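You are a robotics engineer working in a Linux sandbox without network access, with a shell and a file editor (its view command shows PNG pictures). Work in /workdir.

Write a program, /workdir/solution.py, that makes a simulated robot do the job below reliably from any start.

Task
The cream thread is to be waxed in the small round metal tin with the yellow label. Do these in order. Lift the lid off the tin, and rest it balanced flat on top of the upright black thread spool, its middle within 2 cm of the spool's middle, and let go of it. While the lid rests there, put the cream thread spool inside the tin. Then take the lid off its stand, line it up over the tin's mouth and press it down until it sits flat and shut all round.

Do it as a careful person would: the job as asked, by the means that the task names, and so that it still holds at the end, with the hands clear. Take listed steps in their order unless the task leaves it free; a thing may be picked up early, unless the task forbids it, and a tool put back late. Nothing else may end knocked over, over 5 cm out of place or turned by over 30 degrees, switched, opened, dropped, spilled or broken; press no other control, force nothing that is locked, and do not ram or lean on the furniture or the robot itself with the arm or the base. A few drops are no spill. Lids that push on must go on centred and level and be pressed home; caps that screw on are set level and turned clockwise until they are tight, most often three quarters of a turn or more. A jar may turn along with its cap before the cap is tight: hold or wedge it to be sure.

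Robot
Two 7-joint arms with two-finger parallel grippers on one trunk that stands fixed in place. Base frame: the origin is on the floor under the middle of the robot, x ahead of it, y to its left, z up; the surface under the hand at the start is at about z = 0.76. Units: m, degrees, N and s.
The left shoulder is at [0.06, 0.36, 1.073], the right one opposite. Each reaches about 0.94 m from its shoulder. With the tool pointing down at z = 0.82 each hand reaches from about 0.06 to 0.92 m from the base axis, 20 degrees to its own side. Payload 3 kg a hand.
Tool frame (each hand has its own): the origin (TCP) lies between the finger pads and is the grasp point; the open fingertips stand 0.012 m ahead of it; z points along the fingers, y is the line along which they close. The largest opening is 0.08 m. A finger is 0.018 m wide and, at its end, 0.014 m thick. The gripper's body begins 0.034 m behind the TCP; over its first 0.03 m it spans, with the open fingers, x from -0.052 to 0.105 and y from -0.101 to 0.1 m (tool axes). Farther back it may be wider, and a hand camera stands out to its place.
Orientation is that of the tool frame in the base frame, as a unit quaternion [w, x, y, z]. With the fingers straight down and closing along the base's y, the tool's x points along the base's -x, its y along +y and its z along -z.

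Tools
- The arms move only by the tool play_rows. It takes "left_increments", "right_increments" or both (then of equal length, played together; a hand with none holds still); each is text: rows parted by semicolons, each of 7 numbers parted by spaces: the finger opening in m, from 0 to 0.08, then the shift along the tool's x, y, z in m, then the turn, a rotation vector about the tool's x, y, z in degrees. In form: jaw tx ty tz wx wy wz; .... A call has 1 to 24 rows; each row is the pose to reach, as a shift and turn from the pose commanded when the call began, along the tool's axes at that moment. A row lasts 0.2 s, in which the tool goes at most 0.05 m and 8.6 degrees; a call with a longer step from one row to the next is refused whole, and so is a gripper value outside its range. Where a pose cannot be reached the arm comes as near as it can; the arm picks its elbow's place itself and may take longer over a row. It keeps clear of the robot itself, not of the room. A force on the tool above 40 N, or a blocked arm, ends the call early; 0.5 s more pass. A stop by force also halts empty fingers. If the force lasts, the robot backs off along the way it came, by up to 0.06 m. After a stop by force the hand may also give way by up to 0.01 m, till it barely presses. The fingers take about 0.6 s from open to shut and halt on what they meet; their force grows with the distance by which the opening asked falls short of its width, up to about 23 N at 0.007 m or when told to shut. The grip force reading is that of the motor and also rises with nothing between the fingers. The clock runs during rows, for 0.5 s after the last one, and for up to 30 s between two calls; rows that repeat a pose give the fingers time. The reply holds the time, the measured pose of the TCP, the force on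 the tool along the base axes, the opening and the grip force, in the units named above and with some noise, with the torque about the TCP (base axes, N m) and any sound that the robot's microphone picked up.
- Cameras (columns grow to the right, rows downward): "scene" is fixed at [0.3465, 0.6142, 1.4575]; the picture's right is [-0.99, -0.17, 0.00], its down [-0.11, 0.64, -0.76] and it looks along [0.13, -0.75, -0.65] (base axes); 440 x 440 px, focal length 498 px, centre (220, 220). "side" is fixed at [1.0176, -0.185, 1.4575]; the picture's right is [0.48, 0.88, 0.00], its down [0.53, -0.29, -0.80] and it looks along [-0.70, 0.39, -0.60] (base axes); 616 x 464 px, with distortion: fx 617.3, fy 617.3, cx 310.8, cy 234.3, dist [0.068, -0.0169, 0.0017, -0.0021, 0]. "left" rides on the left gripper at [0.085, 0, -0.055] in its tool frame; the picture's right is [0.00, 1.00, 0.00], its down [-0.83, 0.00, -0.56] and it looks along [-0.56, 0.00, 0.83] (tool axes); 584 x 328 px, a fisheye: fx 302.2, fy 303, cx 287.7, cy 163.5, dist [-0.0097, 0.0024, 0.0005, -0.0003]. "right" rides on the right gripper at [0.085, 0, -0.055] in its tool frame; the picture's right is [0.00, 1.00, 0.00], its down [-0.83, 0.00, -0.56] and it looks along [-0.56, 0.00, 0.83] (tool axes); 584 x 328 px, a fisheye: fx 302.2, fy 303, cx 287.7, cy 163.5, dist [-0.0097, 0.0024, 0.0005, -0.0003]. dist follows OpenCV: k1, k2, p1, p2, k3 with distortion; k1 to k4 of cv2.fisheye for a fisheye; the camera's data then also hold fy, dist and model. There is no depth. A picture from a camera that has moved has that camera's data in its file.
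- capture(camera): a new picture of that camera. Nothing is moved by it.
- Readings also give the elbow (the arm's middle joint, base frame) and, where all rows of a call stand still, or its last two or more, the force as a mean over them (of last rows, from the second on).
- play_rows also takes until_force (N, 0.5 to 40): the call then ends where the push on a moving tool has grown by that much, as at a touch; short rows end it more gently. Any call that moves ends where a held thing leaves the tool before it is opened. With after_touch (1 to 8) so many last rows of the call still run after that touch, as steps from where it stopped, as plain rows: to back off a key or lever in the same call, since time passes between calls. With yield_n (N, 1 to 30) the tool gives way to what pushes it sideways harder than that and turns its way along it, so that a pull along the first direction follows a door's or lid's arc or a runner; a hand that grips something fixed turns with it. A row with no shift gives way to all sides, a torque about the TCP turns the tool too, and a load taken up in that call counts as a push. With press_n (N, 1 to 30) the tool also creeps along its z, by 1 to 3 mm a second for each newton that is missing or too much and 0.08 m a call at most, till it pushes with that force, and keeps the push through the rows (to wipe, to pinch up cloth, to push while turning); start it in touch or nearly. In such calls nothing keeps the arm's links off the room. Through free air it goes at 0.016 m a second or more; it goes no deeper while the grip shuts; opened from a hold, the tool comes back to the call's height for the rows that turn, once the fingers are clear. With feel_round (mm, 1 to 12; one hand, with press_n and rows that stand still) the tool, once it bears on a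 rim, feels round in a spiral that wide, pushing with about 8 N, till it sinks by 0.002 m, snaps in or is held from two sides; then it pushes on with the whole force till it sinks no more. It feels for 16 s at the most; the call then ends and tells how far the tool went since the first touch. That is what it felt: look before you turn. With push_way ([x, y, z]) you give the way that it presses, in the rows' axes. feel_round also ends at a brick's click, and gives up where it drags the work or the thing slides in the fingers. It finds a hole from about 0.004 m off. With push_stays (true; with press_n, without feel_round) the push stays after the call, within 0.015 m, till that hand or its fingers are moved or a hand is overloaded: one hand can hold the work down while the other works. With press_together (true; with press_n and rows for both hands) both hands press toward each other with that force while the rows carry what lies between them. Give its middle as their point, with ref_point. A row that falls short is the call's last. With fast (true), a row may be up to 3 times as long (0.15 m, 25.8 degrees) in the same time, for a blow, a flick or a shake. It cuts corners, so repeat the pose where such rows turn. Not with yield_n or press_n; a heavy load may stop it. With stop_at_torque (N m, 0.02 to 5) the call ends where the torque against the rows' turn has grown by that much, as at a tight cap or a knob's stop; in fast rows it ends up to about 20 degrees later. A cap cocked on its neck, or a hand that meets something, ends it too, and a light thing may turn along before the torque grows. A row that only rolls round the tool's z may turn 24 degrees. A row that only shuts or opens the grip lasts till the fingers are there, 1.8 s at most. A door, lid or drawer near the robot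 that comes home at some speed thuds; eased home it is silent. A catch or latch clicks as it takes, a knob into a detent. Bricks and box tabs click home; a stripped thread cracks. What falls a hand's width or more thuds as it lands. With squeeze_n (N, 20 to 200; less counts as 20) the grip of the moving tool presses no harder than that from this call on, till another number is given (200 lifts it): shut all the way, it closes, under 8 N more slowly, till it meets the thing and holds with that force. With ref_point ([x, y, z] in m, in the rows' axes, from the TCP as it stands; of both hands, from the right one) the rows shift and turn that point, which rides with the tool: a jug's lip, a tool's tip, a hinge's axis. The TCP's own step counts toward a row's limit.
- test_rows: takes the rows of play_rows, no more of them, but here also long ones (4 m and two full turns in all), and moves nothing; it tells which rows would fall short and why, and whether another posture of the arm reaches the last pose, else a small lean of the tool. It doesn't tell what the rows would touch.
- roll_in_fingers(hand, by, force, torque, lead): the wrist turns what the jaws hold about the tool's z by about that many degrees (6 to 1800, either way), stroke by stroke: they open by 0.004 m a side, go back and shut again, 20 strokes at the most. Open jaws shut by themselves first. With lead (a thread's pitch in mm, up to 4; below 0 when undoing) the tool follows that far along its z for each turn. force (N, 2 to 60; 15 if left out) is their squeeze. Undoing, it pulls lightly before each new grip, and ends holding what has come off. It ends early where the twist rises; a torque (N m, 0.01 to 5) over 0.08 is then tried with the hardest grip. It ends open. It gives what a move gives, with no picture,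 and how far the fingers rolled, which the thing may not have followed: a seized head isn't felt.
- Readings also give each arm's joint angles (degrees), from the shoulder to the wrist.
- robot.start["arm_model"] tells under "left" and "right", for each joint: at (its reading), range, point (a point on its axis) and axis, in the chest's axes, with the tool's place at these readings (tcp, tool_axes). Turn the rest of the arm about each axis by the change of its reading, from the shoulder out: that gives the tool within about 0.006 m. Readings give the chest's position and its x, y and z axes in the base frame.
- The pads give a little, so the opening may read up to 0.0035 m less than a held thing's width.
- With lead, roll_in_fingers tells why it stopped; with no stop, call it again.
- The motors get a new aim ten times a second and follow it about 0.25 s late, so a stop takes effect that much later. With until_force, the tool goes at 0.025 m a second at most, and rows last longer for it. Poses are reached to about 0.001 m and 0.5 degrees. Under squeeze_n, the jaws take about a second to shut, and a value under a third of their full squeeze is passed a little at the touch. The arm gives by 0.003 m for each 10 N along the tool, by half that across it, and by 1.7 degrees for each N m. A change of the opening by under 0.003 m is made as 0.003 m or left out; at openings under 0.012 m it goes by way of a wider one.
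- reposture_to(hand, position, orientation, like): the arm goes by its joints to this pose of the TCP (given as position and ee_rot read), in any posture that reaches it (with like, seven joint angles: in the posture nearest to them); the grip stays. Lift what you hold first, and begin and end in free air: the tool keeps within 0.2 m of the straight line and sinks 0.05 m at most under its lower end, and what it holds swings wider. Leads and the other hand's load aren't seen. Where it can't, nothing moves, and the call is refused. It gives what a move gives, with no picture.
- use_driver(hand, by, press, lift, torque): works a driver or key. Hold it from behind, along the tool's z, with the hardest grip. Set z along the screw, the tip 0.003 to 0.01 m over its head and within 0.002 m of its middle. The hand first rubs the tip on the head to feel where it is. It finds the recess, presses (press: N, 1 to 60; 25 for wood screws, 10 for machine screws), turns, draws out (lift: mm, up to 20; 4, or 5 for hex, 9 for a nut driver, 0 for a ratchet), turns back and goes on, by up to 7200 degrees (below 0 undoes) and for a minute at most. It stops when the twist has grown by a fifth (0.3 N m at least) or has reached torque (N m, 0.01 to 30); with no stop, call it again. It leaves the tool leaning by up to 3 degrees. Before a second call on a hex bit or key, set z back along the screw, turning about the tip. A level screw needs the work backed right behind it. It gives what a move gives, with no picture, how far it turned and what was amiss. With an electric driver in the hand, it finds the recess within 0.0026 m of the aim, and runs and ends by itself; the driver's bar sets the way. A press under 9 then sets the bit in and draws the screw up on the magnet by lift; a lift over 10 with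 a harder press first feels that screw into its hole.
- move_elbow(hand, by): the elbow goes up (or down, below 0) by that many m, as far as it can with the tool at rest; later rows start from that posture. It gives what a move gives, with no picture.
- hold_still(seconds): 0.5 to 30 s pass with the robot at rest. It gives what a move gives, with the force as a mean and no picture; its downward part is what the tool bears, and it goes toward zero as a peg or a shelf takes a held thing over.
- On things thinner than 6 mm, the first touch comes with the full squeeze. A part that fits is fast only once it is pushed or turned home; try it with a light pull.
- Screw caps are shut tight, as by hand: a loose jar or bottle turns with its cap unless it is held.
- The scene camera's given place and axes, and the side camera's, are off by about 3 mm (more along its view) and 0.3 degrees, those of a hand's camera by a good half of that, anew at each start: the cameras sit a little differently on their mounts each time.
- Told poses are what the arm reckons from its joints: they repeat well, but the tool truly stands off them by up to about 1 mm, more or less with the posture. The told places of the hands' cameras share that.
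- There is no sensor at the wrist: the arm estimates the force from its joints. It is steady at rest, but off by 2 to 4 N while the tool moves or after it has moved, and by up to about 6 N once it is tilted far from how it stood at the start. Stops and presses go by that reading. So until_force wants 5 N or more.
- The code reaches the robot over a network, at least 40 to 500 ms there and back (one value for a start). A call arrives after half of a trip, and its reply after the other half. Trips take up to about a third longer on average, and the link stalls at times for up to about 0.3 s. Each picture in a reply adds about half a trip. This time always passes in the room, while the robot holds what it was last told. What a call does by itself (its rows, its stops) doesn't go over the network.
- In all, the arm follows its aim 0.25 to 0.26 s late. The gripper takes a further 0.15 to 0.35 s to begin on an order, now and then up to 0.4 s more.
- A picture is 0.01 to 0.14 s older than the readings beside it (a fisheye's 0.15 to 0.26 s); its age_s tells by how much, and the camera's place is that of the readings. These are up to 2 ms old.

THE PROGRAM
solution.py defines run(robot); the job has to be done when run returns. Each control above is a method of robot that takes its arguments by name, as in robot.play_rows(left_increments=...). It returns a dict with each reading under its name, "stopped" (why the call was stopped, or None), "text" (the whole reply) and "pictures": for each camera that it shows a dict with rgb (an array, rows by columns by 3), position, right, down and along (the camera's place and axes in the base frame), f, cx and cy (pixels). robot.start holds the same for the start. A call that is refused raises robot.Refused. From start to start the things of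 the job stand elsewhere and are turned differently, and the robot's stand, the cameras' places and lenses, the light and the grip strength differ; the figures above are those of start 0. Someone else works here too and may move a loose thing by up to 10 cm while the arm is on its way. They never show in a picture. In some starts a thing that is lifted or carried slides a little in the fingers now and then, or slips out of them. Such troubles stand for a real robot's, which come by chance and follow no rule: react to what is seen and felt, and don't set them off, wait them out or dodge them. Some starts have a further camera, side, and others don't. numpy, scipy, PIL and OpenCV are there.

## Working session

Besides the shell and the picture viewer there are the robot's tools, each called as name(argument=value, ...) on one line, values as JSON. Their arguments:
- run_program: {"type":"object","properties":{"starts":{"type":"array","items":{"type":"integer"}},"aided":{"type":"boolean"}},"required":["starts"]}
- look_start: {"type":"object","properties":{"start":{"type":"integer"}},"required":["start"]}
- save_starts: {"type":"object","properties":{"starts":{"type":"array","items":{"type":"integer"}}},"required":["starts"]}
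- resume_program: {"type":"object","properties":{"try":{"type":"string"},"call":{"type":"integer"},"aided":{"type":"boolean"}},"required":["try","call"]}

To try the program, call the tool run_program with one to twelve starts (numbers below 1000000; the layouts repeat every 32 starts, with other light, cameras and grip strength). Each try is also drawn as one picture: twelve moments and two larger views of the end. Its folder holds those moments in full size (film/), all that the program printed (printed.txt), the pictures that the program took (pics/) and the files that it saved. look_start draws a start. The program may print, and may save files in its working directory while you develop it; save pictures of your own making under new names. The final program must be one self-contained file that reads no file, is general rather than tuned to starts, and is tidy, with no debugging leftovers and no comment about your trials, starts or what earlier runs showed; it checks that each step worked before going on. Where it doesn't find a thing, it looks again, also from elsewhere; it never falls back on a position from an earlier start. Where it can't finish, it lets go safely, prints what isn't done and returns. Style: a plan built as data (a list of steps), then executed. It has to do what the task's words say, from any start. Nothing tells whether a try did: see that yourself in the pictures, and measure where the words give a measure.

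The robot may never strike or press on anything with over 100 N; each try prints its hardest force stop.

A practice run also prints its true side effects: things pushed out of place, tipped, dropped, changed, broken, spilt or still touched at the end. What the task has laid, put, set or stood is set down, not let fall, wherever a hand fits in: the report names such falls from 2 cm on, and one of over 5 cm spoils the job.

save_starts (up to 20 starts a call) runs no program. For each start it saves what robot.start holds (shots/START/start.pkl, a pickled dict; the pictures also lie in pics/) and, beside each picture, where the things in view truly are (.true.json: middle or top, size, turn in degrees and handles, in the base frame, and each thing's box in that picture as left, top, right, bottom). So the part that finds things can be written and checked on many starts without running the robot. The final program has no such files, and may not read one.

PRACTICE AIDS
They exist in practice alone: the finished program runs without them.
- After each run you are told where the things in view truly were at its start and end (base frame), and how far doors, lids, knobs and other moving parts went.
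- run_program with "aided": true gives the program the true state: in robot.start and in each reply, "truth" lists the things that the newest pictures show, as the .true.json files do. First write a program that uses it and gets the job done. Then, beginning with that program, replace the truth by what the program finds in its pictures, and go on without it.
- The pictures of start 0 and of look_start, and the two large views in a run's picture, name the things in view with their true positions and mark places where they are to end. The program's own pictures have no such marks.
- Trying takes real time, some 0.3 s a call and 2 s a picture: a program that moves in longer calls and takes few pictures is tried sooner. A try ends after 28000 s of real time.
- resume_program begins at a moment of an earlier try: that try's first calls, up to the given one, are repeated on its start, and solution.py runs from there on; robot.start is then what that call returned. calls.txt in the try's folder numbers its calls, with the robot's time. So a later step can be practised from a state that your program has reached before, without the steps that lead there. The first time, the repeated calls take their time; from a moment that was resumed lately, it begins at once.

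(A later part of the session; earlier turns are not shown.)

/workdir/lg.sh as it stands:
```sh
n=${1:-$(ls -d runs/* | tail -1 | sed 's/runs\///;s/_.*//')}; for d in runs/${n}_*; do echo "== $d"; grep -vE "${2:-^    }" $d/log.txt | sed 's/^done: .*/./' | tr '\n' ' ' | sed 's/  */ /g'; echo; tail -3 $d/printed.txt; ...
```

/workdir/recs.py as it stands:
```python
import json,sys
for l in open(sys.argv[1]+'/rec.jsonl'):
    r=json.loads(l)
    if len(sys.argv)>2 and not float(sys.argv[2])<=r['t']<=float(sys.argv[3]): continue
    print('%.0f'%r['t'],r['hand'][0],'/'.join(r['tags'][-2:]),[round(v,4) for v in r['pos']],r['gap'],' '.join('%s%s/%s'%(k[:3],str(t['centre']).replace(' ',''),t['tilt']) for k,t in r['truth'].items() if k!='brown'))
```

run_program(starts=[0,1,2,4,5,6,8,10,12,13,15,19], aided=true)

```text
start 0: the program ran to its end; ended at 249 s after 202 calls; force stops 0; side effects: none; picture: runs/030_start0/film.png
truly, at the start (base frame, m): small wax polish tin middle [0.462, 0.019, 0.795], turned -79.0 degrees; lid middle [0.462, 0.019, 0.833], turned -79.0 degrees; thread spool middle [0.451, 0.139, 0.781], turned 149.0 degrees; thread spool middle [0.457, -0.058, 0.781], turned -164.0 degrees; vice jaw middle [0.62, -0.318, 0.815], slid to 0.0 (shut 0.0, open 0.012); vice screw middle [0.62, -0.397, 0.812], turned to 0.0 degrees (shut 0.0, open 1440.0); sanding disc middle [0.832, -0.25, 0.835], turned to 0.0 degrees (shut 0.0, open 360.0); barred wing feather middle [0.669, 0.336, 0.764], turned -21.0 degrees; waste quill stub middle [0.586, -0.178, 0.766], turned -81.0 degrees; wooden stirring stick middle [0.695, -0.215, 0.761], turned -98.0 degrees; tin scrap dish middle [0.58, -0.17, 0.772], turned -90.0 degrees; white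 goose feather middle [0.68, 0.154, 0.77], turned -1.0 degrees; waste quill stub middle [0.598, -0.162, 0.766], turned -69.0 degrees; waste quill stub middle [0.562, -0.178, 0.766], turned -105.0 degrees; waste quill stub middle [0.574, -0.162, 0.766], turned -93.0 degrees; speckled pheasant feather middle [0.691, 0.347, 0.763], turned -11.0 degrees
truly, at the end (base frame, m): small wax polish tin middle [0.462, 0.019, 0.795], turned -79.0 degrees; lid middle [0.462, 0.019, 0.833], turned -79.0 degrees; thread spool middle [0.451, 0.139, 0.781], turned 149.0 degrees; thread spool middle [0.461, 0.019, 0.785], turned -81.0 degrees; thread spool middle [0.39, 0.35, 0.781], turned -90.0 degrees; vice screw middle [0.62, -0.397, 0.812], turned to 0.0 degrees (shut 0.0, open 1440.0); dark grey feather middle [0.582, 0.44, 0.763], turned 65.0 degrees; thick quill rail middle [0.631, 0.485, 0.762], turned -112.0 degrees; vice jaw middle [0.62, -0.318, 0.815], slid to 0.0 (shut 0.0, open 0.012); small spotted feather middle [0.66, 0.475, 0.763], turned 6.0 degrees; pencil middle [0.625, 0.725, 0.764], turned 3.0 degrees; straight long quill middle [0.68, 0.452, 0.763], turned 2.0 degrees; pointed clear quill tube middle [0.69, 0.518, 0.762], turned -92.0 degrees
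truly, parts that move: vice jaw slides from 0 (shut) to 12 (open) mm: 0 at the start, 0 to 0 on the way, 0 at the end; vice screw turns from 0 (shut) to 1440 (open) degrees: 0 at the start, 0 to 0 on the way, 0 at the end; sanding disc turns from 0 (shut) to 360 (open) degrees: 0 at the start, 0 to 0 on the way, 0 at the end

start 1: the program ran to its end; ended at 148 s after 108 calls; force stops 0; side effects: none; picture: runs/030_start1/film.png
truly, at the start (base frame, m): small wax polish tin middle [0.38, -0.211, 0.795], turned -99.0 degrees; lid middle [0.38, -0.211, 0.833], turned -99.0 degrees; thread spool middle [0.357, 0.024, 0.781], turned 55.0 degrees; thread spool middle [0.45, -0.117, 0.781], turned 77.0 degrees; vice screw middle [0.57, -0.497, 0.812], turned to 0.0 degrees (shut 0.0, open 1440.0); vice jaw middle [0.57, -0.418, 0.815], slid to 0.0 (shut 0.0, open 0.012); thread spool middle [0.34, 0.25, 0.781], turned -90.0 degrees; white soaking dish middle [0.545, -0.13, 0.78], turned -90.0 degrees; long feather tray middle [0.63, 0.015, 0.77], turned -90.0 degrees; barred tail feather middle [0.634, 0.013, 0.77], turned 0.0 degrees; white goose feather middle [0.63, 0.054, 0.77], turned -1.0 degrees; black-tipped feather middle [0.638, -0.026, 0.769], turned 1.0 degrees; barred wing feather middle [0.619, 0.236, 0.764], turned -21.0 degrees
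truly, at the end (base frame, m): small wax polish tin middle [0.38, -0.211, 0.795], turned -99.0 degrees; lid middle [0.38, -0.211, 0.833], turned -99.0 degrees; thread spool middle [0.357, 0.024, 0.781], turned 55.0 degrees; thread spool middle [0.45, -0.117, 0.781], turned 77.0 degrees; vice screw middle [0.57, -0.497, 0.812], turned to 0.0 degrees (shut 0.0, open 1440.0); vice jaw middle [0.57, -0.418, 0.815], slid to 0.0 (shut 0.0, open 0.012); pencil middle [0.575, 0.625, 0.764], turned 3.0 degrees; dark grey feather middle [0.532, 0.34, 0.763], turned 65.0 degrees; thick quill rail middle [0.581, 0.385, 0.762], turned -112.0 degrees; plywood gluing jig middle [0.545, 0.735, 0.765], turned -90.0 degrees; thread spool middle [0.34, 0.25, 0.781], turned -90.0 degrees; pointed clear quill tube middle [0.64, 0.418, 0.762], turned -92.0 degrees; small spotted feather middle [0.61, 0.375, 0.763], turned 6.0 degrees; waste quill stub middle [0.536, -0.278, 0.766], turned -81.0 degrees; tin scrap dish middle [0.53, -0.27, 0.772], turned -90.0 degrees; curved long quill middle [0.65, 0.391, 0.762], turned -4.0 degrees
truly, parts that move: vice screw turns from 0 (shut) to 1440 (open) degrees: 0 at the start, 0 to 0 on the way, 0 at the end; vice jaw slides from 0 (shut) to 12 (open) mm: 0 at the start, 0 to 0 on the way, 0 at the end

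start 2: the program ran to its end; ended at 240 s after 191 calls; force stops 0; side effects: none; picture: runs/030_start2/film.png
truly, at the start (base frame, m): small wax polish tin middle [0.277, -0.112, 0.795], turned -89.0 degrees; lid middle [0.277, -0.112, 0.833], turned -89.0 degrees; thread spool middle [0.451, 0.163, 0.781], turned 136.0 degrees; thread spool middle [0.382, -0.312, 0.781], turned 102.0 degrees; white goose feather middle [0.63, 0.054, 0.77], turned -1.0 degrees; vice jaw middle [0.57, -0.418, 0.815], slid to 0.0 (shut 0.0, open 0.012); barred tail feather middle [0.634, 0.013, 0.77], turned 0.0 degrees; long feather tray middle [0.63, 0.015, 0.77], turned -90.0 degrees; barred wing feather middle [0.619, 0.236, 0.764], turned -21.0 degrees; black-tipped feather middle [0.638, -0.026, 0.769], turned 1.0 degrees; vice screw middle [0.57, -0.497, 0.812], turned to 0.0 degrees (shut 0.0, open 1440.0); speckled pheasant feather middle [0.641, 0.247, 0.763], turned -11.0 degrees; small pointed feather middle [0.707, 0.229, 0.761], turned -127.0 degrees; tan downy feather middle [0.645, 0.262, 0.764], turned -12.0 degrees; small mottled feather middle [0.69, 0.252, 0.76], turned 26.0 degrees; grey goose feather middle [0.677, 0.261, 0.762], turned 39.0 degrees
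truly, at the end (base frame, m): small wax polish tin middle [0.277, -0.112, 0.795], turned -88.0 degrees; lid middle [0.277, -0.112, 0.833], turned -89.0 degrees; thread spool middle [0.451, 0.163, 0.781], turned 137.0 degrees; thread spool middle [0.277, -0.113, 0.785], turned 102.0 degrees; vice screw middle [0.57, -0.497, 0.812], turned to 0.0 degrees (shut 0.0, open 1440.0); vice jaw middle [0.57, -0.418, 0.815], slid to 0.0 (shut 0.0, open 0.012); pencil middle [0.575, 0.625, 0.764], turned 3.0 degrees; dark grey feather middle [0.532, 0.34, 0.763], turned 65.0 degrees; thick quill rail middle [0.581, 0.385, 0.762], turned -112.0 degrees; plywood gluing jig middle [0.545, 0.735, 0.765], turned -90.0 degrees; thread spool middle [0.34, 0.25, 0.781], turned -90.0 degrees; pointed clear quill tube middle [0.64, 0.418, 0.762], turned -92.0 degrees; small spotted feather middle [0.61, 0.375, 0.763], turned 6.0 degrees; waste quill stub middle [0.536, -0.278, 0.766], turned -81.0 degrees; tin scrap dish middle [0.53, -0.27, 0.772], turned -90.0 degrees; curved long quill middle [0.65, 0.391, 0.762], turned -4.0 degrees
truly, parts that move: vice jaw slides from 0 (shut) to 12 (open) mm: 0 at the start, 0 to 0 on the way, 0 at the end; vice screw turns from 0 (shut) to 1440 (open) degrees: 0 at the start, 0 to 0 on the way, 0 at the end; sanding disc turns from 0 (shut) to 360 (open) degrees: 0 at the start, 0 to 0 on the way, 0 at the end

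start 4: the program ran to its end; ended at 227 s after 181 calls; force stops 0; side effects: none; picture: runs/030_start4/film.png
truly, at the start (base frame, m): small wax polish tin middle [0.44, 0.01, 0.795], turned -179.0 degrees; lid middle [0.44, 0.01, 0.833], turned -179.0 degrees; thread spool middle [0.654, 0.167, 0.781], turned -104.0 degrees; thread spool middle [0.562, -0.132, 0.781], turned -9.0 degrees; thread spool middle [0.54, 0.3, 0.781], turned -90.0 degrees; dark grey feather middle [0.733, 0.39, 0.763], turned 65.0 degrees; barred wing feather middle [0.819, 0.286, 0.764], turned -21.0 degrees; tin scrap dish middle [0.73, -0.22, 0.772], turned -90.0 degrees; white soaking dish middle [0.745, -0.08, 0.78], turned -90.0 degrees; tan downy feather middle [0.846, 0.312, 0.764], turned -12.0 degrees; speckled pheasant feather middle [0.841, 0.297, 0.763], turned -11.0 degrees; thick quill rail middle [0.781, 0.435, 0.762], turned -112.0 degrees; straight long quill middle [0.83, 0.402, 0.763], turned 2.0 degrees; grey goose feather middle [0.877, 0.311, 0.762], turned 39.0 degrees; small spotted feather middle [0.81, 0.425, 0.763], turned 6.0 degrees; short quill rail middle [0.857, 0.38, 0.762], turned -92.0 degrees
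truly, at the end (base frame, m): small wax polish tin middle [0.441, 0.01, 0.795], turned -179.0 degrees; lid middle [0.441, 0.01, 0.833], turned -172.0 degrees; thread spool middle [0.654, 0.167, 0.781], turned -104.0 degrees; thread spool middle [0.44, 0.009, 0.785], turned -9.0 degrees; thread spool middle [0.54, 0.3, 0.781], turned -90.0 degrees
truly, parts that move: vice jaw slides from 0 (shut) to 12 (open) mm: 0 at the start, 0 to 0 on the way, 0 at the end; vice screw turns from 0 (shut) to 1440 (open) degrees: 0 at the start, 0 to 0 on the way, 0 at the end

start 5: the program ran to its end; ended at 256 s after 197 calls; force stops 0; side effects: none; picture: runs/030_start5/film.png
truly, at the start (base frame, m): small wax polish tin middle [0.419, -0.105, 0.795], turned -47.0 degrees; lid middle [0.419, -0.105, 0.833], turned -47.0 degrees; thread spool middle [0.368, 0.053, 0.781], turned -98.0 degrees; thread spool middle [0.409, -0.239, 0.781], turned -76.0 degrees; vice jaw middle [0.57, -0.418, 0.815], slid to 0.0 (shut 0.0, open 0.012); barred wing feather middle [0.619, 0.236, 0.764], turned -21.0 degrees; white goose feather middle [0.63, 0.054, 0.77], turned -1.0 degrees; vice screw middle [0.57, -0.497, 0.812], turned to 0.0 degrees (shut 0.0, open 1440.0); speckled pheasant feather middle [0.641, 0.247, 0.763], turned -11.0 degrees; waste quill stub middle [0.512, -0.278, 0.766], turned -105.0 degrees; tan downy feather middle [0.645, 0.262, 0.764], turned -12.0 degrees; tin scrap dish middle [0.53, -0.27, 0.772], turned -90.0 degrees; waste quill stub middle [0.536, -0.278, 0.766], turned -81.0 degrees; waste quill stub middle [0.524, -0.262, 0.766], turned -93.0 degrees; grey goose feather middle [0.677, 0.261, 0.762], turned 39.0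 degrees; barred tail feather middle [0.634, 0.013, 0.77], turned 0.0 degrees
truly, at the end (base frame, m): small wax polish tin middle [0.419, -0.104, 0.795], turned -47.0 degrees; lid middle [0.419, -0.104, 0.833], turned -48.0 degrees; thread spool middle [0.368, 0.053, 0.781], turned -98.0 degrees; thread spool middle [0.418, -0.103, 0.785], turned -68.0 degrees; vice screw middle [0.57, -0.497, 0.812], turned to 0.0 degrees (shut 0.0, open 1440.0); vice jaw middle [0.57, -0.418, 0.815], slid to 0.0 (shut 0.0, open 0.012); pencil middle [0.575, 0.625, 0.764], turned 3.0 degrees; dark grey feather middle [0.532, 0.34, 0.763], turned 65.0 degrees; thick quill rail middle [0.581, 0.385, 0.762], turned -112.0 degrees; thread spool middle [0.34, 0.25, 0.781], turned -90.0 degrees; pointed clear quill tube middle [0.64, 0.418, 0.762], turned -92.0 degrees; waste quill stub middle [0.512, -0.278, 0.766], turned -105.0 degrees; small spotted feather middle [0.61, 0.375, 0.763], turned 6.0 degrees; waste quill stub middle [0.536, -0.278, 0.766], turned -81.0 degrees; tin scrap dish middle [0.53, -0.27, 0.772], turned -90.0 degrees; curved long quill middle [0.65, 0.391, 0.762], turned -4.0 degrees
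truly, parts that move: vice jaw slides from 0 (shut) to 12 (open) mm: 0 at the start, 0 to 0 on the way, 0 at the end; vice screw turns from 0 (shut) to 1440 (open) degrees: 0 at the start, 0 to 0 on the way, 0 at the end

start 6: the program ran to its end; ended at 376 s after 287 calls; force stops 0; side effects: none; picture: runs/030_start6/film.png
truly, at the start (base frame, m): small wax polish tin middle [0.412, 0.071, 0.795], turned -17.0 degrees; lid middle [0.412, 0.071, 0.833], turned -17.0 degrees; thread spool middle [0.372, 0.26, 0.781], turned -115.0 degrees; thread spool middle [0.36, -0.078, 0.781], turned 108.0 degrees; barred wing feather middle [0.619, 0.336, 0.764], turned -21.0 degrees; tan downy feather middle [0.646, 0.362, 0.764], turned -12.0 degrees; speckled pheasant feather middle [0.641, 0.347, 0.763], turned -11.0 degrees; grey goose feather middle [0.677, 0.361, 0.762], turned 39.0 degrees; straight long quill middle [0.63, 0.452, 0.763], turned 2.0 degrees; dark grey feather middle [0.533, 0.44, 0.763], turned 65.0 degrees; short quill rail middle [0.657, 0.43, 0.762], turned -92.0 degrees; grey down feather middle [0.697, 0.373, 0.764], turned -51.0 degrees; small mottled feather middle [0.69, 0.352, 0.76], turned 26.0 degrees; tiny grey feather middle [0.687, 0.326, 0.76], turned 52.0 degrees; small spotted feather middle [0.61, 0.475, 0.763], turned 6.0 degrees; thick quill rail middle [0.581, 0.485, 0.762], turned -112.0 degrees
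truly, at the end (base frame, m): small wax polish tin middle [0.412, 0.076, 0.795], turned -17.0 degrees; lid middle [0.412, 0.076, 0.833], turned -16.0 degrees; thread spool middle [0.372, 0.26, 0.781], turned -115.0 degrees; thread spool middle [0.411, 0.079, 0.785], turned 109.0 degrees; thread spool middle [0.34, 0.35, 0.781], turned -90.0 degrees; vice screw middle [0.57, -0.397, 0.812], turned to 0.0 degrees (shut 0.0, open 1440.0); dark grey feather middle [0.533, 0.44, 0.763], turned 65.0 degrees; thick quill rail middle [0.581, 0.485, 0.762], turned -112.0 degrees; vice jaw middle [0.57, -0.318, 0.815], slid to 0.0 (shut 0.0, open 0.012); small spotted feather middle [0.61, 0.475, 0.763], turned 6.0 degrees; straight long quill middle [0.63, 0.452, 0.763], turned 2.0 degrees; pointed clear quill tube middle [0.64, 0.518, 0.762], turned -92.0 degrees; pencil middle [0.575, 0.725, 0.764], turned 3.0 degrees; curved long quill middle [0.65, 0.491, 0.762], turned -4.0 degrees; thin clear quill tube middle [0.642, 0.449, 0.761], turned -54.0 degrees; short quill rail middle [0.657, 0.43, 0.762], turned -92.0 degrees
truly, parts that move: vice screw turns from 0 (shut) to 1440 (open) degrees: 0 at the start, 0 to 0 on the way, 0 at the end; vice jaw slides from 0 (shut) to 12 (open) mm: 0 at the start, 0 to 0 on the way, 0 at the end

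start 8: the program ran to its end; ended at 275 s after 215 calls; force stops 0; side effects: none; picture: runs/030_start8/film.png
truly, at the start (base frame, m): small wax polish tin middle [0.36, -0.011, 0.795], turned -163.0 degrees; lid middle [0.36, -0.011, 0.833], turned -163.0 degrees; thread spool middle [0.428, 0.218, 0.781], turned -17.0 degrees; thread spool middle [0.466, -0.179, 0.781], turned 106.0 degrees; vice jaw middle [0.62, -0.368, 0.815], slid to 0.0 (shut 0.0, open 0.012); white goose feather middle [0.68, 0.104, 0.77], turned -1.0 degrees; barred wing feather middle [0.669, 0.286, 0.764], turned -21.0 degrees; tin scrap dish middle [0.58, -0.22, 0.772], turned -90.0 degrees; waste quill stub middle [0.586, -0.228, 0.766], turned -81.0 degrees; waste quill stub middle [0.574, -0.212, 0.766], turned -93.0 degrees; waste quill stub middle [0.598, -0.212, 0.766], turned -69.0 degrees; waste quill stub middle [0.562, -0.228, 0.766], turned -105.0 degrees; barred tail feather middle [0.684, 0.063, 0.77], turned 0.0 degrees; long feather tray middle [0.68, 0.065, 0.77], turned -90.0 degrees; speckled pheasant feather middle [0.691, 0.297, 0.763], turned -11.0 degrees; tan downy feather middle [0.696, 0.312, 0.764], turned -12.0 degrees
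truly, at the end (base frame, m): small wax polish tin middle [0.361, -0.011, 0.795], turned -162.0 degrees; lid middle [0.361, -0.011, 0.833], turned -170.0 degrees; thread spool middle [0.428, 0.218, 0.781], turned -17.0 degrees; thread spool middle [0.361, -0.012, 0.785], turned 104.0 degrees; vice screw middle [0.62, -0.447, 0.812], turned to 0.0 degrees (shut 0.0, open 1440.0); thread spool middle [0.39, 0.3, 0.781], turned -90.0 degrees; vice jaw middle [0.62, -0.368, 0.815], slid to 0.0 (shut 0.0, open 0.012); dark grey feather middle [0.583, 0.39, 0.763], turned 65.0 degrees; thick quill rail middle [0.631, 0.435, 0.762], turned -112.0 degrees; pencil middle [0.625, 0.675, 0.764], turned 3.0 degrees; small spotted feather middle [0.66, 0.425, 0.763], turned 6.0 degrees; pointed clear quill tube middle [0.69, 0.468, 0.762], turned -92.0 degrees
truly, parts that move: vice jaw slides from 0 (shut) to 12 (open) mm: 0 at the start, 0 to 0 on the way, 0 at the end; vice screw turns from 0 (shut) to 1440 (open) degrees: 0 at the start, 0 to 0 on the way, 0 at the end

start 10: the program ran to its end; ended at 343 s after 206 calls; force stops 1, the hardest at 40 N; side effects: none; picture: runs/030_start10/film.png
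truly, at the start (base frame, m): small wax polish tin middle [0.309, -0.057, 0.795], turned -169.0 degrees; lid middle [0.309, -0.057, 0.833], turned -169.0 degrees; thread spool middle [0.357, 0.161, 0.781], turned 100.0 degrees; thread spool middle [0.397, -0.01, 0.781], turned 45.0 degrees; vice jaw middle [0.57, -0.418, 0.815], slid to 0.0 (shut 0.0, open 0.012); tin scrap dish middle [0.53, -0.27, 0.772], turned -90.0 degrees; waste quill stub middle [0.548, -0.262, 0.766], turned -69.0 degrees; waste quill stub middle [0.536, -0.278, 0.766], turned -81.0 degrees; waste quill stub middle [0.524, -0.262, 0.766], turned -93.0 degrees; waste quill stub middle [0.512, -0.278, 0.766], turned -105.0 degrees; barred wing feather middle [0.619, 0.236, 0.764], turned -21.0 degrees; white goose feather middle [0.63, 0.054, 0.77], turned -1.0 degrees; speckled pheasant feather middle [0.641, 0.247, 0.763], turned -11.0 degrees; tan downy feather middle [0.645, 0.262, 0.764], turned -12.0 degrees; sanding block middle [0.655, -0.21, 0.776], turned -80.0 degrees; barred tail feather middle [0.634, 0.013, 0.77], turned 0.0 degrees
truly, at the end (base frame, m): small wax polish tin middle [0.309, -0.056, 0.795], turned -168.0 degrees; lid middle [0.309, -0.056, 0.833], turned 117.0 degrees; thread spool middle [0.357, 0.161, 0.781], turned 100.0 degrees; thread spool middle [0.308, -0.06, 0.785], turned 46.0 degrees; vice screw middle [0.57, -0.497, 0.812], turned to 0.0 degrees (shut 0.0, open 1440.0); vice jaw middle [0.57, -0.418, 0.815], slid to 0.0 (shut 0.0, open 0.012); pencil middle [0.575, 0.625, 0.764], turned 3.0 degrees; dark grey feather middle [0.532, 0.34, 0.763], turned 65.0 degrees; plywood gluing jig middle [0.545, 0.735, 0.765], turned -90.0 degrees; thick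 quill rail middle [0.581, 0.385, 0.762], turned -112.0 degrees; thread spool middle [0.34, 0.25, 0.781], turned -90.0 degrees; pointed clear quill tube middle [0.64, 0.418, 0.762], turned -92.0 degrees; small spotted feather middle [0.61, 0.375, 0.763], turned 6.0 degrees; waste quill stub middle [0.536, -0.278, 0.766], turned -81.0 degrees; tin scrap dish middle [0.53, -0.27, 0.772], turned -90.0 degrees; curved long quill middle [0.65, 0.391, 0.762], turned -4.0 degrees
truly, parts that move: vice jaw slides from 0 (shut) to 12 (open) mm: 0 at the start, 0 to 0 on the way, 0 at the end; vice screw turns from 0 (shut) to 1440 (open) degrees: 0 at the start, 0 to 0 on the way, 0 at the end

start 12: the program ran to its end; ended at 441 s after 354 calls; force stops 2, the hardest at 40 N; side effects: none; picture: runs/030_start12/film.png
truly, at the start (base frame, m): small wax polish tin middle [0.292, 0.008, 0.795], turned 70.0 degrees; lid middle [0.292, 0.008, 0.833], turned 70.0 degrees; thread spool middle [0.497, 0.14, 0.781], turned 160.0 degrees; thread spool middle [0.441, 0.039, 0.781], turned -150.0 degrees; vice jaw middle [0.62, -0.318, 0.815], slid to 0.0 (shut 0.0, open 0.012); sanding disc middle [0.832, -0.25, 0.835], turned to 0.0 degrees (shut 0.0, open 360.0); wooden stirring stick middle [0.695, -0.215, 0.761], turned -98.0 degrees; waste quill stub middle [0.598, -0.162, 0.766], turned -69.0 degrees; waste quill stub middle [0.586, -0.178, 0.766], turned -81.0 degrees; tin scrap dish middle [0.58, -0.17, 0.772], turned -90.0 degrees; sanding block middle [0.705, -0.11, 0.776], turned -80.0 degrees; waste quill stub middle [0.574, -0.162, 0.766], turned -93.0 degrees; waste quill stub middle [0.562, -0.178, 0.766], turned -105.0 degrees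; vice screw middle [0.62, -0.397, 0.812], turned to 0.0 degrees (shut 0.0, open 1440.0); thread spool middle [0.39, 0.35, 0.781], turned -90.0 degrees; white soaking dish middle [0.595, -0.03, 0.78], turned -90.0 degrees
truly, at the end (base frame, m): small wax polish tin middle [0.291, 0.007, 0.795], turned 71.0 degrees; lid middle [0.291, 0.007, 0.833], turned 79.0 degrees; thread spool middle [0.497, 0.14, 0.781], turned 160.0 degrees; thread spool middle [0.29, 0.007, 0.785], turned -151.0 degrees; thread spool middle [0.39, 0.35, 0.781], turned -90.0 degrees; vice screw middle [0.62, -0.397, 0.812], turned to 0.0 degrees (shut 0.0, open 1440.0); dark grey feather middle [0.583, 0.44, 0.763], turned 65.0 degrees; vice jaw middle [0.62, -0.318, 0.815], slid to 0.0 (shut 0.0, open 0.012); small spotted feather middle [0.66, 0.475, 0.763], turned 6.0 degrees; pencil middle [0.625, 0.725, 0.764], turned 3.0 degrees; straight long quill middle [0.68, 0.452, 0.763], turned 2.0 degrees
truly, parts that move: vice jaw slides from 0 (shut) to 12 (open) mm: 0 at the start, 0 to 0 on the way, 0 at the end; sanding disc turns from 0 (shut) to 360 (open) degrees: 0 at the start, 0 to 0 on the way, 0 at the end; vice screw turns from 0 (shut) to 1440 (open) degrees: 0 at the start, 0 to 0 on the way, 0 at the end

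start 13: the program ran to its end; ended at 260 s after 180 calls; force stops 0; side effects: none; picture: runs/030_start13/film.png
truly, at the start (base frame, m): small wax polish tin middle [0.315, -0.095, 0.795], turned 45.0 degrees; lid middle [0.315, -0.095, 0.833], turned 45.0 degrees; thread spool middle [0.415, 0.201, 0.781], turned 87.0 degrees; thread spool middle [0.443, -0.116, 0.781], turned -165.0 degrees; vice jaw middle [0.62, -0.368, 0.815], slid to 0.0 (shut 0.0, open 0.012); vice screw middle [0.62, -0.447, 0.812], turned to 0.0 degrees (shut 0.0, open 1440.0); waste quill stub middle [0.562, -0.228, 0.766], turned -105.0 degrees; waste quill stub middle [0.586, -0.228, 0.766], turned -81.0 degrees; tin scrap dish middle [0.58, -0.22, 0.772], turned -90.0 degrees; waste quill stub middle [0.574, -0.212, 0.766], turned -93.0 degrees; waste quill stub middle [0.598, -0.212, 0.766], turned -69.0 degrees; wooden stirring stick middle [0.695, -0.265, 0.761], turned -98.0 degrees; white goose feather middle [0.68, 0.104, 0.77], turned -1.0 degrees; barred tail feather middle [0.684, 0.063, 0.77], turned 0.0 degrees; long feather tray middle [0.68, 0.065, 0.77], turned -90.0 degrees; sanding disc middle [0.832, -0.3, 0.835], turned to 0.0 degrees (shut 0.0, open 360.0)
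truly, at the end (base frame, m): small wax polish tin middle [0.315, -0.095, 0.795], turned 45.0 degrees; lid middle [0.315, -0.095, 0.833], turned 135.0 degrees; thread spool middle [0.415, 0.201, 0.781], turned 87.0 degrees; thread spool middle [0.314, -0.095, 0.785], turned -166.0 degrees; vice screw middle [0.62, -0.447, 0.812], turned to 0.0 degrees (shut 0.0, open 1440.0); thread spool middle [0.39, 0.3, 0.781], turned -90.0 degrees; vice jaw middle [0.62, -0.368, 0.815], slid to 0.0 (shut 0.0, open 0.012); dark grey feather middle [0.582, 0.39, 0.763], turned 65.0 degrees; thick quill rail middle [0.631, 0.435, 0.762], turned -112.0 degrees; pencil middle [0.625, 0.675, 0.764], turned 3.0 degrees; small spotted feather middle [0.66, 0.425, 0.763], turned 6.0 degrees; pointed clear quill tube middle [0.69, 0.468, 0.762], turned -92.0 degrees
truly, parts that move: vice jaw slides from 0 (shut) to 12 (open) mm: 0 at the start, 0 to 0 on the way, 0 at the end; vice screw turns from 0 (shut) to 1440 (open) degrees: 0 at the start, 0 to 0 on the way, 0 at the end; sanding disc turns from 0 (shut) to 360 (open) degrees: 0 at the start, 0 to 0 on the way, 0 at the end; lamp shade turns from 0 (shut) to 50 (open) degrees: -0 at the start, -0 to -0 on the way, -0 at the end

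start 15: the program ran to its end; ended at 328 s after 252 calls; force stops 0; side effects: none; picture: runs/030_start15/film.png
truly, at the start (base frame, m): small wax polish tin middle [0.659, -0.178, 0.795], turned 31.0 degrees; lid middle [0.659, -0.178, 0.833], turned 31.0 degrees; thread spool middle [0.805, 0.276, 0.781], turned 41.0 degrees; thread spool middle [0.778, -0.007, 0.781], turned 6.0 degrees; thread spool middle [0.69, 0.35, 0.781], turned -90.0 degrees
truly, at the end (base frame, m): small wax polish tin middle [0.659, -0.178, 0.795], turned 31.0 degrees; lid middle [0.659, -0.178, 0.833], turned 28.0 degrees; thread spool middle [0.805, 0.276, 0.781], turned 42.0 degrees; thread spool middle [0.653, -0.18, 0.785], turned 46.0 degrees
truly, parts that move: vice jaw slides from 0 (shut) to 12 (open) mm: 0 at the start, 0 to 0 on the way, 0 at the end; vice screw turns from 0 (shut) to 1440 (open) degrees: 0 at the start, 0 to 0 on the way, 0 at the end

start 19: the program ran to its end; ended at 527 s after 421 calls; force stops 0; side effects: none; picture: runs/030_start19/film.png
truly, at the start (base frame, m): small wax polish tin middle [0.704, -0.08, 0.795], turned 155.0 degrees; lid middle [0.704, -0.08, 0.833], turned 155.0 degrees; thread spool middle [0.847, 0.085, 0.781], turned 163.0 degrees; thread spool middle [0.823, -0.131, 0.781], turned -143.0 degrees; thread spool middle [0.79, 0.25, 0.781], turned -90.0 degrees
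truly, at the end (base frame, m): small wax polish tin middle [0.705, -0.081, 0.795], turned 155.0 degrees; lid middle [0.846, 0.084, 0.805], turned 150.0 degrees; thread spool middle [0.847, 0.085, 0.781], turned 163.0 degrees; thread spool middle [0.768, -0.162, 0.774], turned -61.0 degrees
truly, parts that move: vice jaw slides from 0 (shut) to 12 (open) mm: 0 at the start, 0 to 0 on the way, 0 at the end
```

```bash
cd /workdir; sh lg.sh 030 '^    [a-z]'
```

```text
== runs/030_start0
. . . . . . . 
== runs/030_start1
. pull the lid loose: reposture_to was refused: it found no way there; nothing moved pull the lid loose: reposture_to was refused: it found no way there; nothing moved pull the lid loose: reposture_to was refused: it found no way there; nothing moved pull the lid loose: reposture_to was refused: it found no way there; nothing moved pull the lid loose: reposture_to was refused: it found no way there; nothing moved pull the lid loose: reposture_to was refused: it found no way there; nothing moved not done: pull the lid loose; rest the lid on the black spool; put the cream spool in the tin; lay the lid on the tin; press the lid shut; take the hands away 
== runs/030_start10
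. . . . . STOP press_lid stopped in row 3 (left hand): the force on the tool passed its limit at 40 N (the readings are from after the stop); the commanded pose is now the measured one . . 
== runs/030_start12
. . . . . STOP press_lid stopped in row 3 (right hand): the force on the tool passed its limit at 40 N (the readings are from after the stop); the commanded pose is now the measured one STOP press_lid stopped in row 3 (right hand): the force on the tool passed its limit at 40 N (the readings are from after the stop); the commanded pose is now the measured one press the lid shut: the lid did not snap shut lay the lid on the tin: the lid lies off centre lay the lid on the tin: the lid lies off centre . . . 
== runs/030_start13
. . . . . . . 
== runs/030_start15
. . . . lay the lid on the tin: the lid is no longer where it was . . . 
== runs/030_start19
. . . STOP go stopped in row 3 (right hand): the held thing left the tool; the commanded pose is now the measured one put the cream spool in the tin: the cream has slipped out of the fingers put the cream spool in the tin: the cream spool is not in the tin put the cream spool in the tin: the cream spool is not in the tin put the cream spool in the tin: the cream spool is not in the tin put the cream spool in the tin: the cream spool is not in the tin put the cream spool in the tin: the cream spool is not in the tin not done: put the cream spool in the tin; lay the lid on the tin; press the lid shut; take the hands away 
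== runs/030_start2
. . . . . . . 
== runs/030_start4
. . . . . . . 
== runs/030_start5
. . . put the cream spool in the tin: the cream spool is not in the grip put the cream spool in the tin: the cream has moved . . . . 
== runs/030_start6
. . . . . press the lid shut: the lid has caught without going home . . . 
== runs/030_start8
. . . . . . . 
```

```bash
cd /workdir && echo "--- 1"; sed -n 6,22p runs/030_start1/log.txt; grep -n reposture runs/030_start1/calls.txt | sed -n 5,12p | cut -c1-330; echo "--- 10"; sed -n '/done: put/,$p' runs/030_start10/log.txt | cut -c1-150; echo "--- 12"; sed -n '/done: put/,$p' runs/030_start12/log.txt | grep -v look_for | cut -c1-150
```

```text
--- 1
done: find and gauge the tin
    look_for (('lid', 'tin'), [])
    sight l lid [ 0.3786 -0.212   0.8354] err [-1.4 -1. ]
    calibrate [ 0.0004  0.0014 -0.0031  0.0001  0.0004  0.0001]
    sight l lid [ 0.3797 -0.2114  0.8354] err [-0.3 -0.4]
    hold_plan ('left', 0)
pull the lid loose: reposture_to was refused: it found no way there; nothing moved
    look_for (('lid', 'tin'), [])
    sight l lid [ 0.3797 -0.2116  0.8354] err [-0.3 -0.6]
    sight l lid [ 0.3797 -0.2112  0.8354] err [-0.3 -0.2]
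    hold_plan ('left', 0)
pull the lid loose: reposture_to was refused: it found no way there; nothing moved
    look_for (('lid', 'tin'), [])
    sight l lid [ 0.3798 -0.2114  0.8354] err [-0.2 -0.4]
    sight l lid [ 0.38   -0.2114  0.8354] err [ 0.  -0.4]
    hold_plan ('left', 0)
pull the lid loose: reposture_to was refused: it found no way there; nothing moved
14:14 20.5 s reposture_to
26:26 36.0 s reposture_to
50:50 67.8 s reposture_to
51:51 71.6 s reposture_to
59:59 83.8 s reposture_to
60:60 87.5 s reposture_to
68:68 99.6 s reposture_to
69:69 103.3 s reposture_to
--- 10
done: put the cream spool in the tin
    look_for (('lid', 'tin'), [])
    look_for (('lid', 'tin', 'black'), [])
    reach ('right', [((0, 14), 8), ((-75, 14), 35)], 't=248')
    sight r lid [0.3556 0.1615 0.8066] err [-1.4  0.5]
    sight r lid [0.3567 0.1616 0.8066] err [-0.3  0.6]
    set_jaw ((0.0,), 0.069, ['pop'])
    held: grip [ 5.5328 -0.      5.9563] seen [ 5.9001 -0.0392  5.8647] true (array([4.9, 0.3, 5.3]), 1)
    sight r tin [ 0.3083 -0.0552  0.8311] err [-0.7  1.8]
    set_jaw ((0.08,), 0.08, ['pop'])
    sight r lid [ 0.308  -0.0545  0.8367] err [-1.   1.5]
done: lay the lid on the tin
    look_for (('lid', 'tin'), [])
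    sight l lid [ 0.309  -0.057   0.8367] err [ 0. -1.]
    sight l lid [ 0.3087 -0.0568  0.8367] err [-0.3 -0.8]
    STOP press_lid stopped in row 3 (left hand): the force on the tool passed its limit at 40 N (the readings are from after the stop); the commanded 
    press [(0.848, 1.5)] ['pop', 'snap']
    touch 0.8357
    touch 0.8354
    touch 0.8356
done: press the lid shut
done: take the hands away
--- 12
done: put the cream spool in the tin
    reach ('right', [((0, 0), 6), ((0, 0), 19)], 't=200')
    sight r lid [0.4955 0.1399 0.8066] err [-0.5 -1.1]
    sight r lid [0.4956 0.14   0.8066] err [-0.4 -1. ]
    set_jaw ((0.0,), 0.0692, ['pop'])
    held: grip [-0.2143 -0.      4.9357] seen [ 0.0611 -0.8178  4.9357] true (array([-0.6, -0. ,  4.9]), 0)
    sight r tin [0.2917 0.0053 0.8311] err [-0.3 -0.7]
    set_jaw ((0.08,), 0.08, ['pop'])
    sight r lid [0.2898 0.0054 0.8367] err [-2.2 -0.6]
done: lay the lid on the tin
    sight r lid [0.2904 0.0055 0.8367] err [-1.6 -0.5]
    sight r lid [0.2898 0.0053 0.8367] err [-2.2 -0.7]
    STOP press_lid stopped in row 3 (right hand): the force on the tool passed its limit at 40 N (the readings are from after the stop); the commanded
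    press [(0.847, 1.7)] ['pop']
    STOP press_lid stopped in row 3 (right hand): the force on the tool passed its limit at 40 N (the readings are from after the stop); the commanded
    press [(0.8468, 1.0)] ['pop']
press the lid shut: the lid did not snap shut
    reach ('right', [((0, 0), 18), ((0, 0), 18)], 't=254')
    sight r lid [0.2905 0.0052 0.8367] err [-1.5 -0.8]
    sight r lid [0.2901 0.0054 0.8367] err [-1.9 -0.6]
    set_jaw ((0.0,), 0.0688, ['pop'])
    held: grip [0.8964 0.     6.9357] seen [ 1.8028 -0.7237  6.9357] true (array([-0.5, -0.3,  9.2]), 0)
    sight r tin [0.289  0.0084 0.8311] err [ 0.  -0.6]
    set_jaw ((0.08,), 0.0796, ['pop', 'snap'])
    sight r lid [0.2926 0.0085 0.8355] err [ 0.6 -0.5]
lay the lid on the tin: the lid lies off centre
    sight r lid [0.2921 0.0083 0.8355] err [ 0.1 -0.7]
    sight r lid [0.2927 0.0083 0.8355] err [ 0.7 -0.7]
    hold_plan ('left', 30)
    sight l lid [0.2932 0.0116 0.8355] err [1.2 2.6]
    sight l lid [0.2927 0.0111 0.8355] err [0.7 2.1]
    sight l lid [0.2926 0.011  0.8355] err [0.6 2. ]
    set_jaw ((0.0,), 0.0716, ['pop', 'snap'])
    touch 0.8363
    set_jaw ((0.08,), 0.08, ['pop', 'snap'])
    set_jaw ((0.0,), 0.0692, ['pop', 'snap'])
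    set_jaw ((0.08,), 0.08, ['pop', 'snap', 'pop'])
    set_jaw ((0.08,), 0.08, ['pop', 'snap', 'pop'])
    reach ('right', [((0, 0), 17), ((0, 0), 17)], 't=353')
    sight r lid [0.2924 0.0072 0.8367] err [-0.6 -0.8]
    sight r lid [0.2924 0.0072 0.8367] err [-0.6 -0.8]
    set_jaw ((0.0,), 0.0688, ['pop', 'snap', 'pop'])
    held: grip [-0.476   0.      7.3357] seen [-0.7249 -0.763   7.3357] true (array([-0.8, -0. ,  7.6]), 0)
    sight r tin [0.29   0.0065 0.8311] err [-0.  -0.5]
    set_jaw ((0.08,), 0.0796, ['pop', 'snap', 'pop'])
    sight r lid [0.2871 0.0063 0.8367] err [-0.9 -0.7]
lay the lid on the tin: the lid lies off centre
    reach ('right', [((0, 0), 18), ((0, 0), 18)], 't=380')
    sight r lid [0.2874 0.0063 0.8367] err [-0.6 -0.7]
    sight r lid [0.2876 0.0063 0.8367] err [-0.4 -0.7]
    set_jaw ((0.0,), 0.0688, ['pop', 'snap', 'pop'])
    held: grip [-0.0613  0.      6.9357] seen [-0.0009 -0.9278  6.9357] true (array([-0.8,  0.4,  6.7]), 0)
    sight r tin [0.29   0.0063 0.8311] err [-0.  -0.7]
    set_jaw ((0.08,), 0.0796, ['pop', 'snap', 'pop'])
    sight r lid [0.2898 0.0058 0.8367] err [-0.2 -1.2]
done: lay the lid on the tin
    sight r lid [0.29   0.0061 0.8367] err [-0.  -0.9]
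    sight r lid [0.2897 0.0059 0.8367] err [-0.3 -1.1]
    press [(0.8474, 20.7)] ['pop', 'snap', 'pop', 'snap']
    touch 0.8353
    touch 0.8355
    touch 0.8354
done: press the lid shut
done: take the hands away
```

```bash
cd /workdir && python recs.py runs/030_start12 20 440 | sed 's/ bla.*//' | cut -c1-150
```

```text
25 r search/gauge_tin [0.3004, -0.0597, 1.0002] 0.0 tin[0.292,0.008,0.795]/0 lid[0.292,0.008,0.833]/0
30 r search/gauge_tin [0.4596, -0.0604, 0.9999] 0.0 tin[0.292,0.008,0.795]/0 lid[0.292,0.008,0.833]/0
34 r search/gauge_tin [0.6202, -0.0597, 0.9995] 0.0 tin[0.292,0.008,0.795]/0 lid[0.292,0.008,0.833]/0
40 r approach/gauge_tin [0.2919, 0.0066, 0.9499] 0.0 tin[0.292,0.008,0.795]/0 lid[0.292,0.008,0.833]/0
42 r approach/gauge_tin [0.2857, 0.0071, 0.8957] 0.0 tin[0.292,0.008,0.795]/0 lid[0.292,0.008,0.833]/0
53 r over_lid/loosen_lid [0.2919, 0.0069, 0.9499] 0.0 tin[0.292,0.008,0.795]/0 lid[0.292,0.008,0.833]/0
56 r over_lid/loosen_lid [0.2826, 0.0068, 0.8713] 0.0 tin[0.292,0.008,0.795]/0 lid[0.292,0.008,0.833]/0
59 r over_lid/loosen_lid [0.2796, -0.0039, 0.9014] 0.0 tin[0.292,0.008,0.795]/0 lid[0.292,0.008,0.833]/0
62 r over_lid/loosen_lid [0.3041, 0.0171, 0.9515] 0.0 tin[0.292,0.008,0.795]/0 lid[0.292,0.008,0.833]/0
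66 r over_lid/loosen_lid [0.3041, -0.0038, 0.9512] 0.0 tin[0.292,0.008,0.795]/0 lid[0.292,0.008,0.833]/0
69 r over_lid/loosen_lid [0.2823, 0.0148, 0.8816] 0.0 tin[0.292,0.008,0.795]/0 lid[0.292,0.008,0.833]/0
73 r over_lid/loosen_lid [0.2873, 0.007, 0.8948] 0.0 tin[0.292,0.008,0.795]/0 lid[0.292,0.008,0.833]/0
85 l g/loosen_lid [0.2417, -0.0225, 0.9597] 0.0798 tin[0.292,0.008,0.795]/0 lid[0.292,0.008,0.833]/0
88 l g/loosen_lid [0.242, -0.0225, 0.8711] 0.0798 tin[0.292,0.008,0.795]/0 lid[0.292,0.008,0.833]/0
92 l g/loosen_lid [0.2465, -0.0202, 0.8211] 0.0798 tin[0.292,0.008,0.795]/0 lid[0.292,0.008,0.833]/0
137 r take_lid/rest_lid [0.2921, 0.0084, 0.9495] 0.08 tin[0.292,0.007,0.795]/0 lid[0.292,0.008,0.835]/0
140 r take_lid/rest_lid [0.2872, 0.0068, 0.8964] 0.08 tin[0.292,0.007,0.795]/0 lid[0.292,0.008,0.835]/0
154 r g/rest_lid [0.5294, 0.1419, 0.8601] 0.0697 tin[0.292,0.007,0.795]/0 lid[0.53,0.142,0.851]/0
166 r g/rest_lid [0.4808, 0.1384, 0.8808] 0.0796 tin[0.292,0.007,0.795]/0 lid[0.496,0.141,0.805]/0
174 r lower_spool/load_tin [0.441, 0.0378, 0.9498] 0.0519 tin[0.292,0.007,0.795]/0 lid[0.496,0.141,0.805]/0
177 r lower_spool/load_tin [0.4359, 0.0378, 0.8628] 0.0519 tin[0.292,0.007,0.795]/0 lid[0.496,0.141,0.805]/0
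188 r lower_spool/load_tin [0.3181, 0.0066, 0.8916] 0.0272 tin[0.292,0.007,0.795]/0 lid[0.496,0.141,0.805]/0
206 r take_lid/lay_lid [0.4954, 0.1398, 0.9499] 0.08 tin[0.292,0.006,0.795]/0 lid[0.496,0.141,0.805]/0
209 r take_lid/lay_lid [0.4905, 0.1397, 0.8665] 0.08 tin[0.292,0.006,0.795]/0 lid[0.496,0.141,0.805]/0
222 r g/lay_lid [0.3194, 0.007, 0.8809] 0.0692 tin[0.292,0.006,0.795]/0 lid[0.32,0.007,0.874]/0
235 r g/lay_lid [0.2975, 0.0066, 0.8809] 0.08 tin[0.289,0.009,0.795]/0 lid[0.292,0.006,0.833]/0
242 r over_lid/press_lid [0.2897, 0.0056, 0.9495] 0.0139 tin[0.289,0.009,0.795]/0 lid[0.292,0.006,0.833]/0
244 r over_lid/press_lid [0.2855, 0.0058, 0.8965] 0.0 tin[0.289,0.009,0.795]/0 lid[0.292,0.006,0.833]/0
258 r take_lid/lay_lid [0.2896, 0.0049, 0.9496] 0.08 tin[0.289,0.009,0.795]/0 lid[0.292,0.006,0.833]/0
261 r take_lid/lay_lid [0.2862, 0.0044, 0.8964] 0.08 tin[0.289,0.009,0.795]/0 lid[0.292,0.006,0.833]/0
271 r g/lay_lid [0.3195, 0.0043, 0.8812] 0.0688 tin[0.289,0.009,0.795]/0 lid[0.32,0.004,0.87]/0
286 r g/lay_lid [0.2966, 0.0078, 0.8814] 0.0796 tin[0.289,0.009,0.795]/0 lid[0.292,0.009,0.835]/0
290 r take_lid/lay_lid [0.2927, 0.0087, 0.9505] 0.0137 tin[0.289,0.009,0.795]/0 lid[0.292,0.009,0.835]/0
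293 r take_lid/lay_lid [0.2868, 0.0089, 0.8959] 0.0 tin[0.289,0.009,0.795]/0 lid[0.292,0.009,0.835]/0
304 l take_lid/lay_lid [0.2424, -0.0205, 0.9603] 0.08 tin[0.289,0.009,0.795]/0 lid[0.292,0.009,0.835]/0
307 l take_lid/lay_lid [0.2432, -0.0205, 0.871] 0.08 tin[0.289,0.009,0.795]/0 lid[0.292,0.009,0.835]/0
311 l take_lid/lay_lid [0.2473, -0.018, 0.8211] 0.08 tin[0.289,0.009,0.795]/0 lid[0.292,0.009,0.835]/0
358 r take_lid/lay_lid [0.2927, 0.0109, 0.9499] 0.08 tin[0.29,0.007,0.795]/0 lid[0.293,0.008,0.835]/0
360 r take_lid/lay_lid [0.2872, 0.0073, 0.8966] 0.08 tin[0.29,0.007,0.795]/0 lid[0.293,0.008,0.835]/0
371 r g/lay_lid [0.3212, 0.007, 0.8816] 0.0688 tin[0.29,0.007,0.795]/0 lid[0.322,0.007,0.872]/0
380 r g/lay_lid [0.2962, 0.0068, 0.8815] 0.0796 tin[0.29,0.007,0.795]/0 lid[0.288,0.007,0.835]/0
385 r take_lid/lay_lid [0.2879, 0.0057, 0.9501] 0.0796 tin[0.29,0.007,0.795]/0 lid[0.288,0.007,0.835]/0
387 r take_lid/lay_lid [0.283, 0.0058, 0.8965] 0.0796 tin[0.29,0.007,0.795]/0 lid[0.288,0.007,0.835]/0
401 r g/lay_lid [0.3172, 0.0056, 0.8817] 0.0688 tin[0.29,0.007,0.795]/0 lid[0.318,0.006,0.873]/0
412 r g/lay_lid [0.2975, 0.0058, 0.8811] 0.0796 tin[0.29,0.007,0.795]/0 lid[0.29,0.007,0.835]/0
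417 r over_lid/press_lid [0.2898, 0.0056, 0.95] 0.0137 tin[0.29,0.007,0.795]/0 lid[0.29,0.007,0.835]/0
419 r over_lid/press_lid [0.2849, 0.0058, 0.8969] 0.0 tin[0.29,0.007,0.795]/0 lid[0.29,0.007,0.835]/0
```

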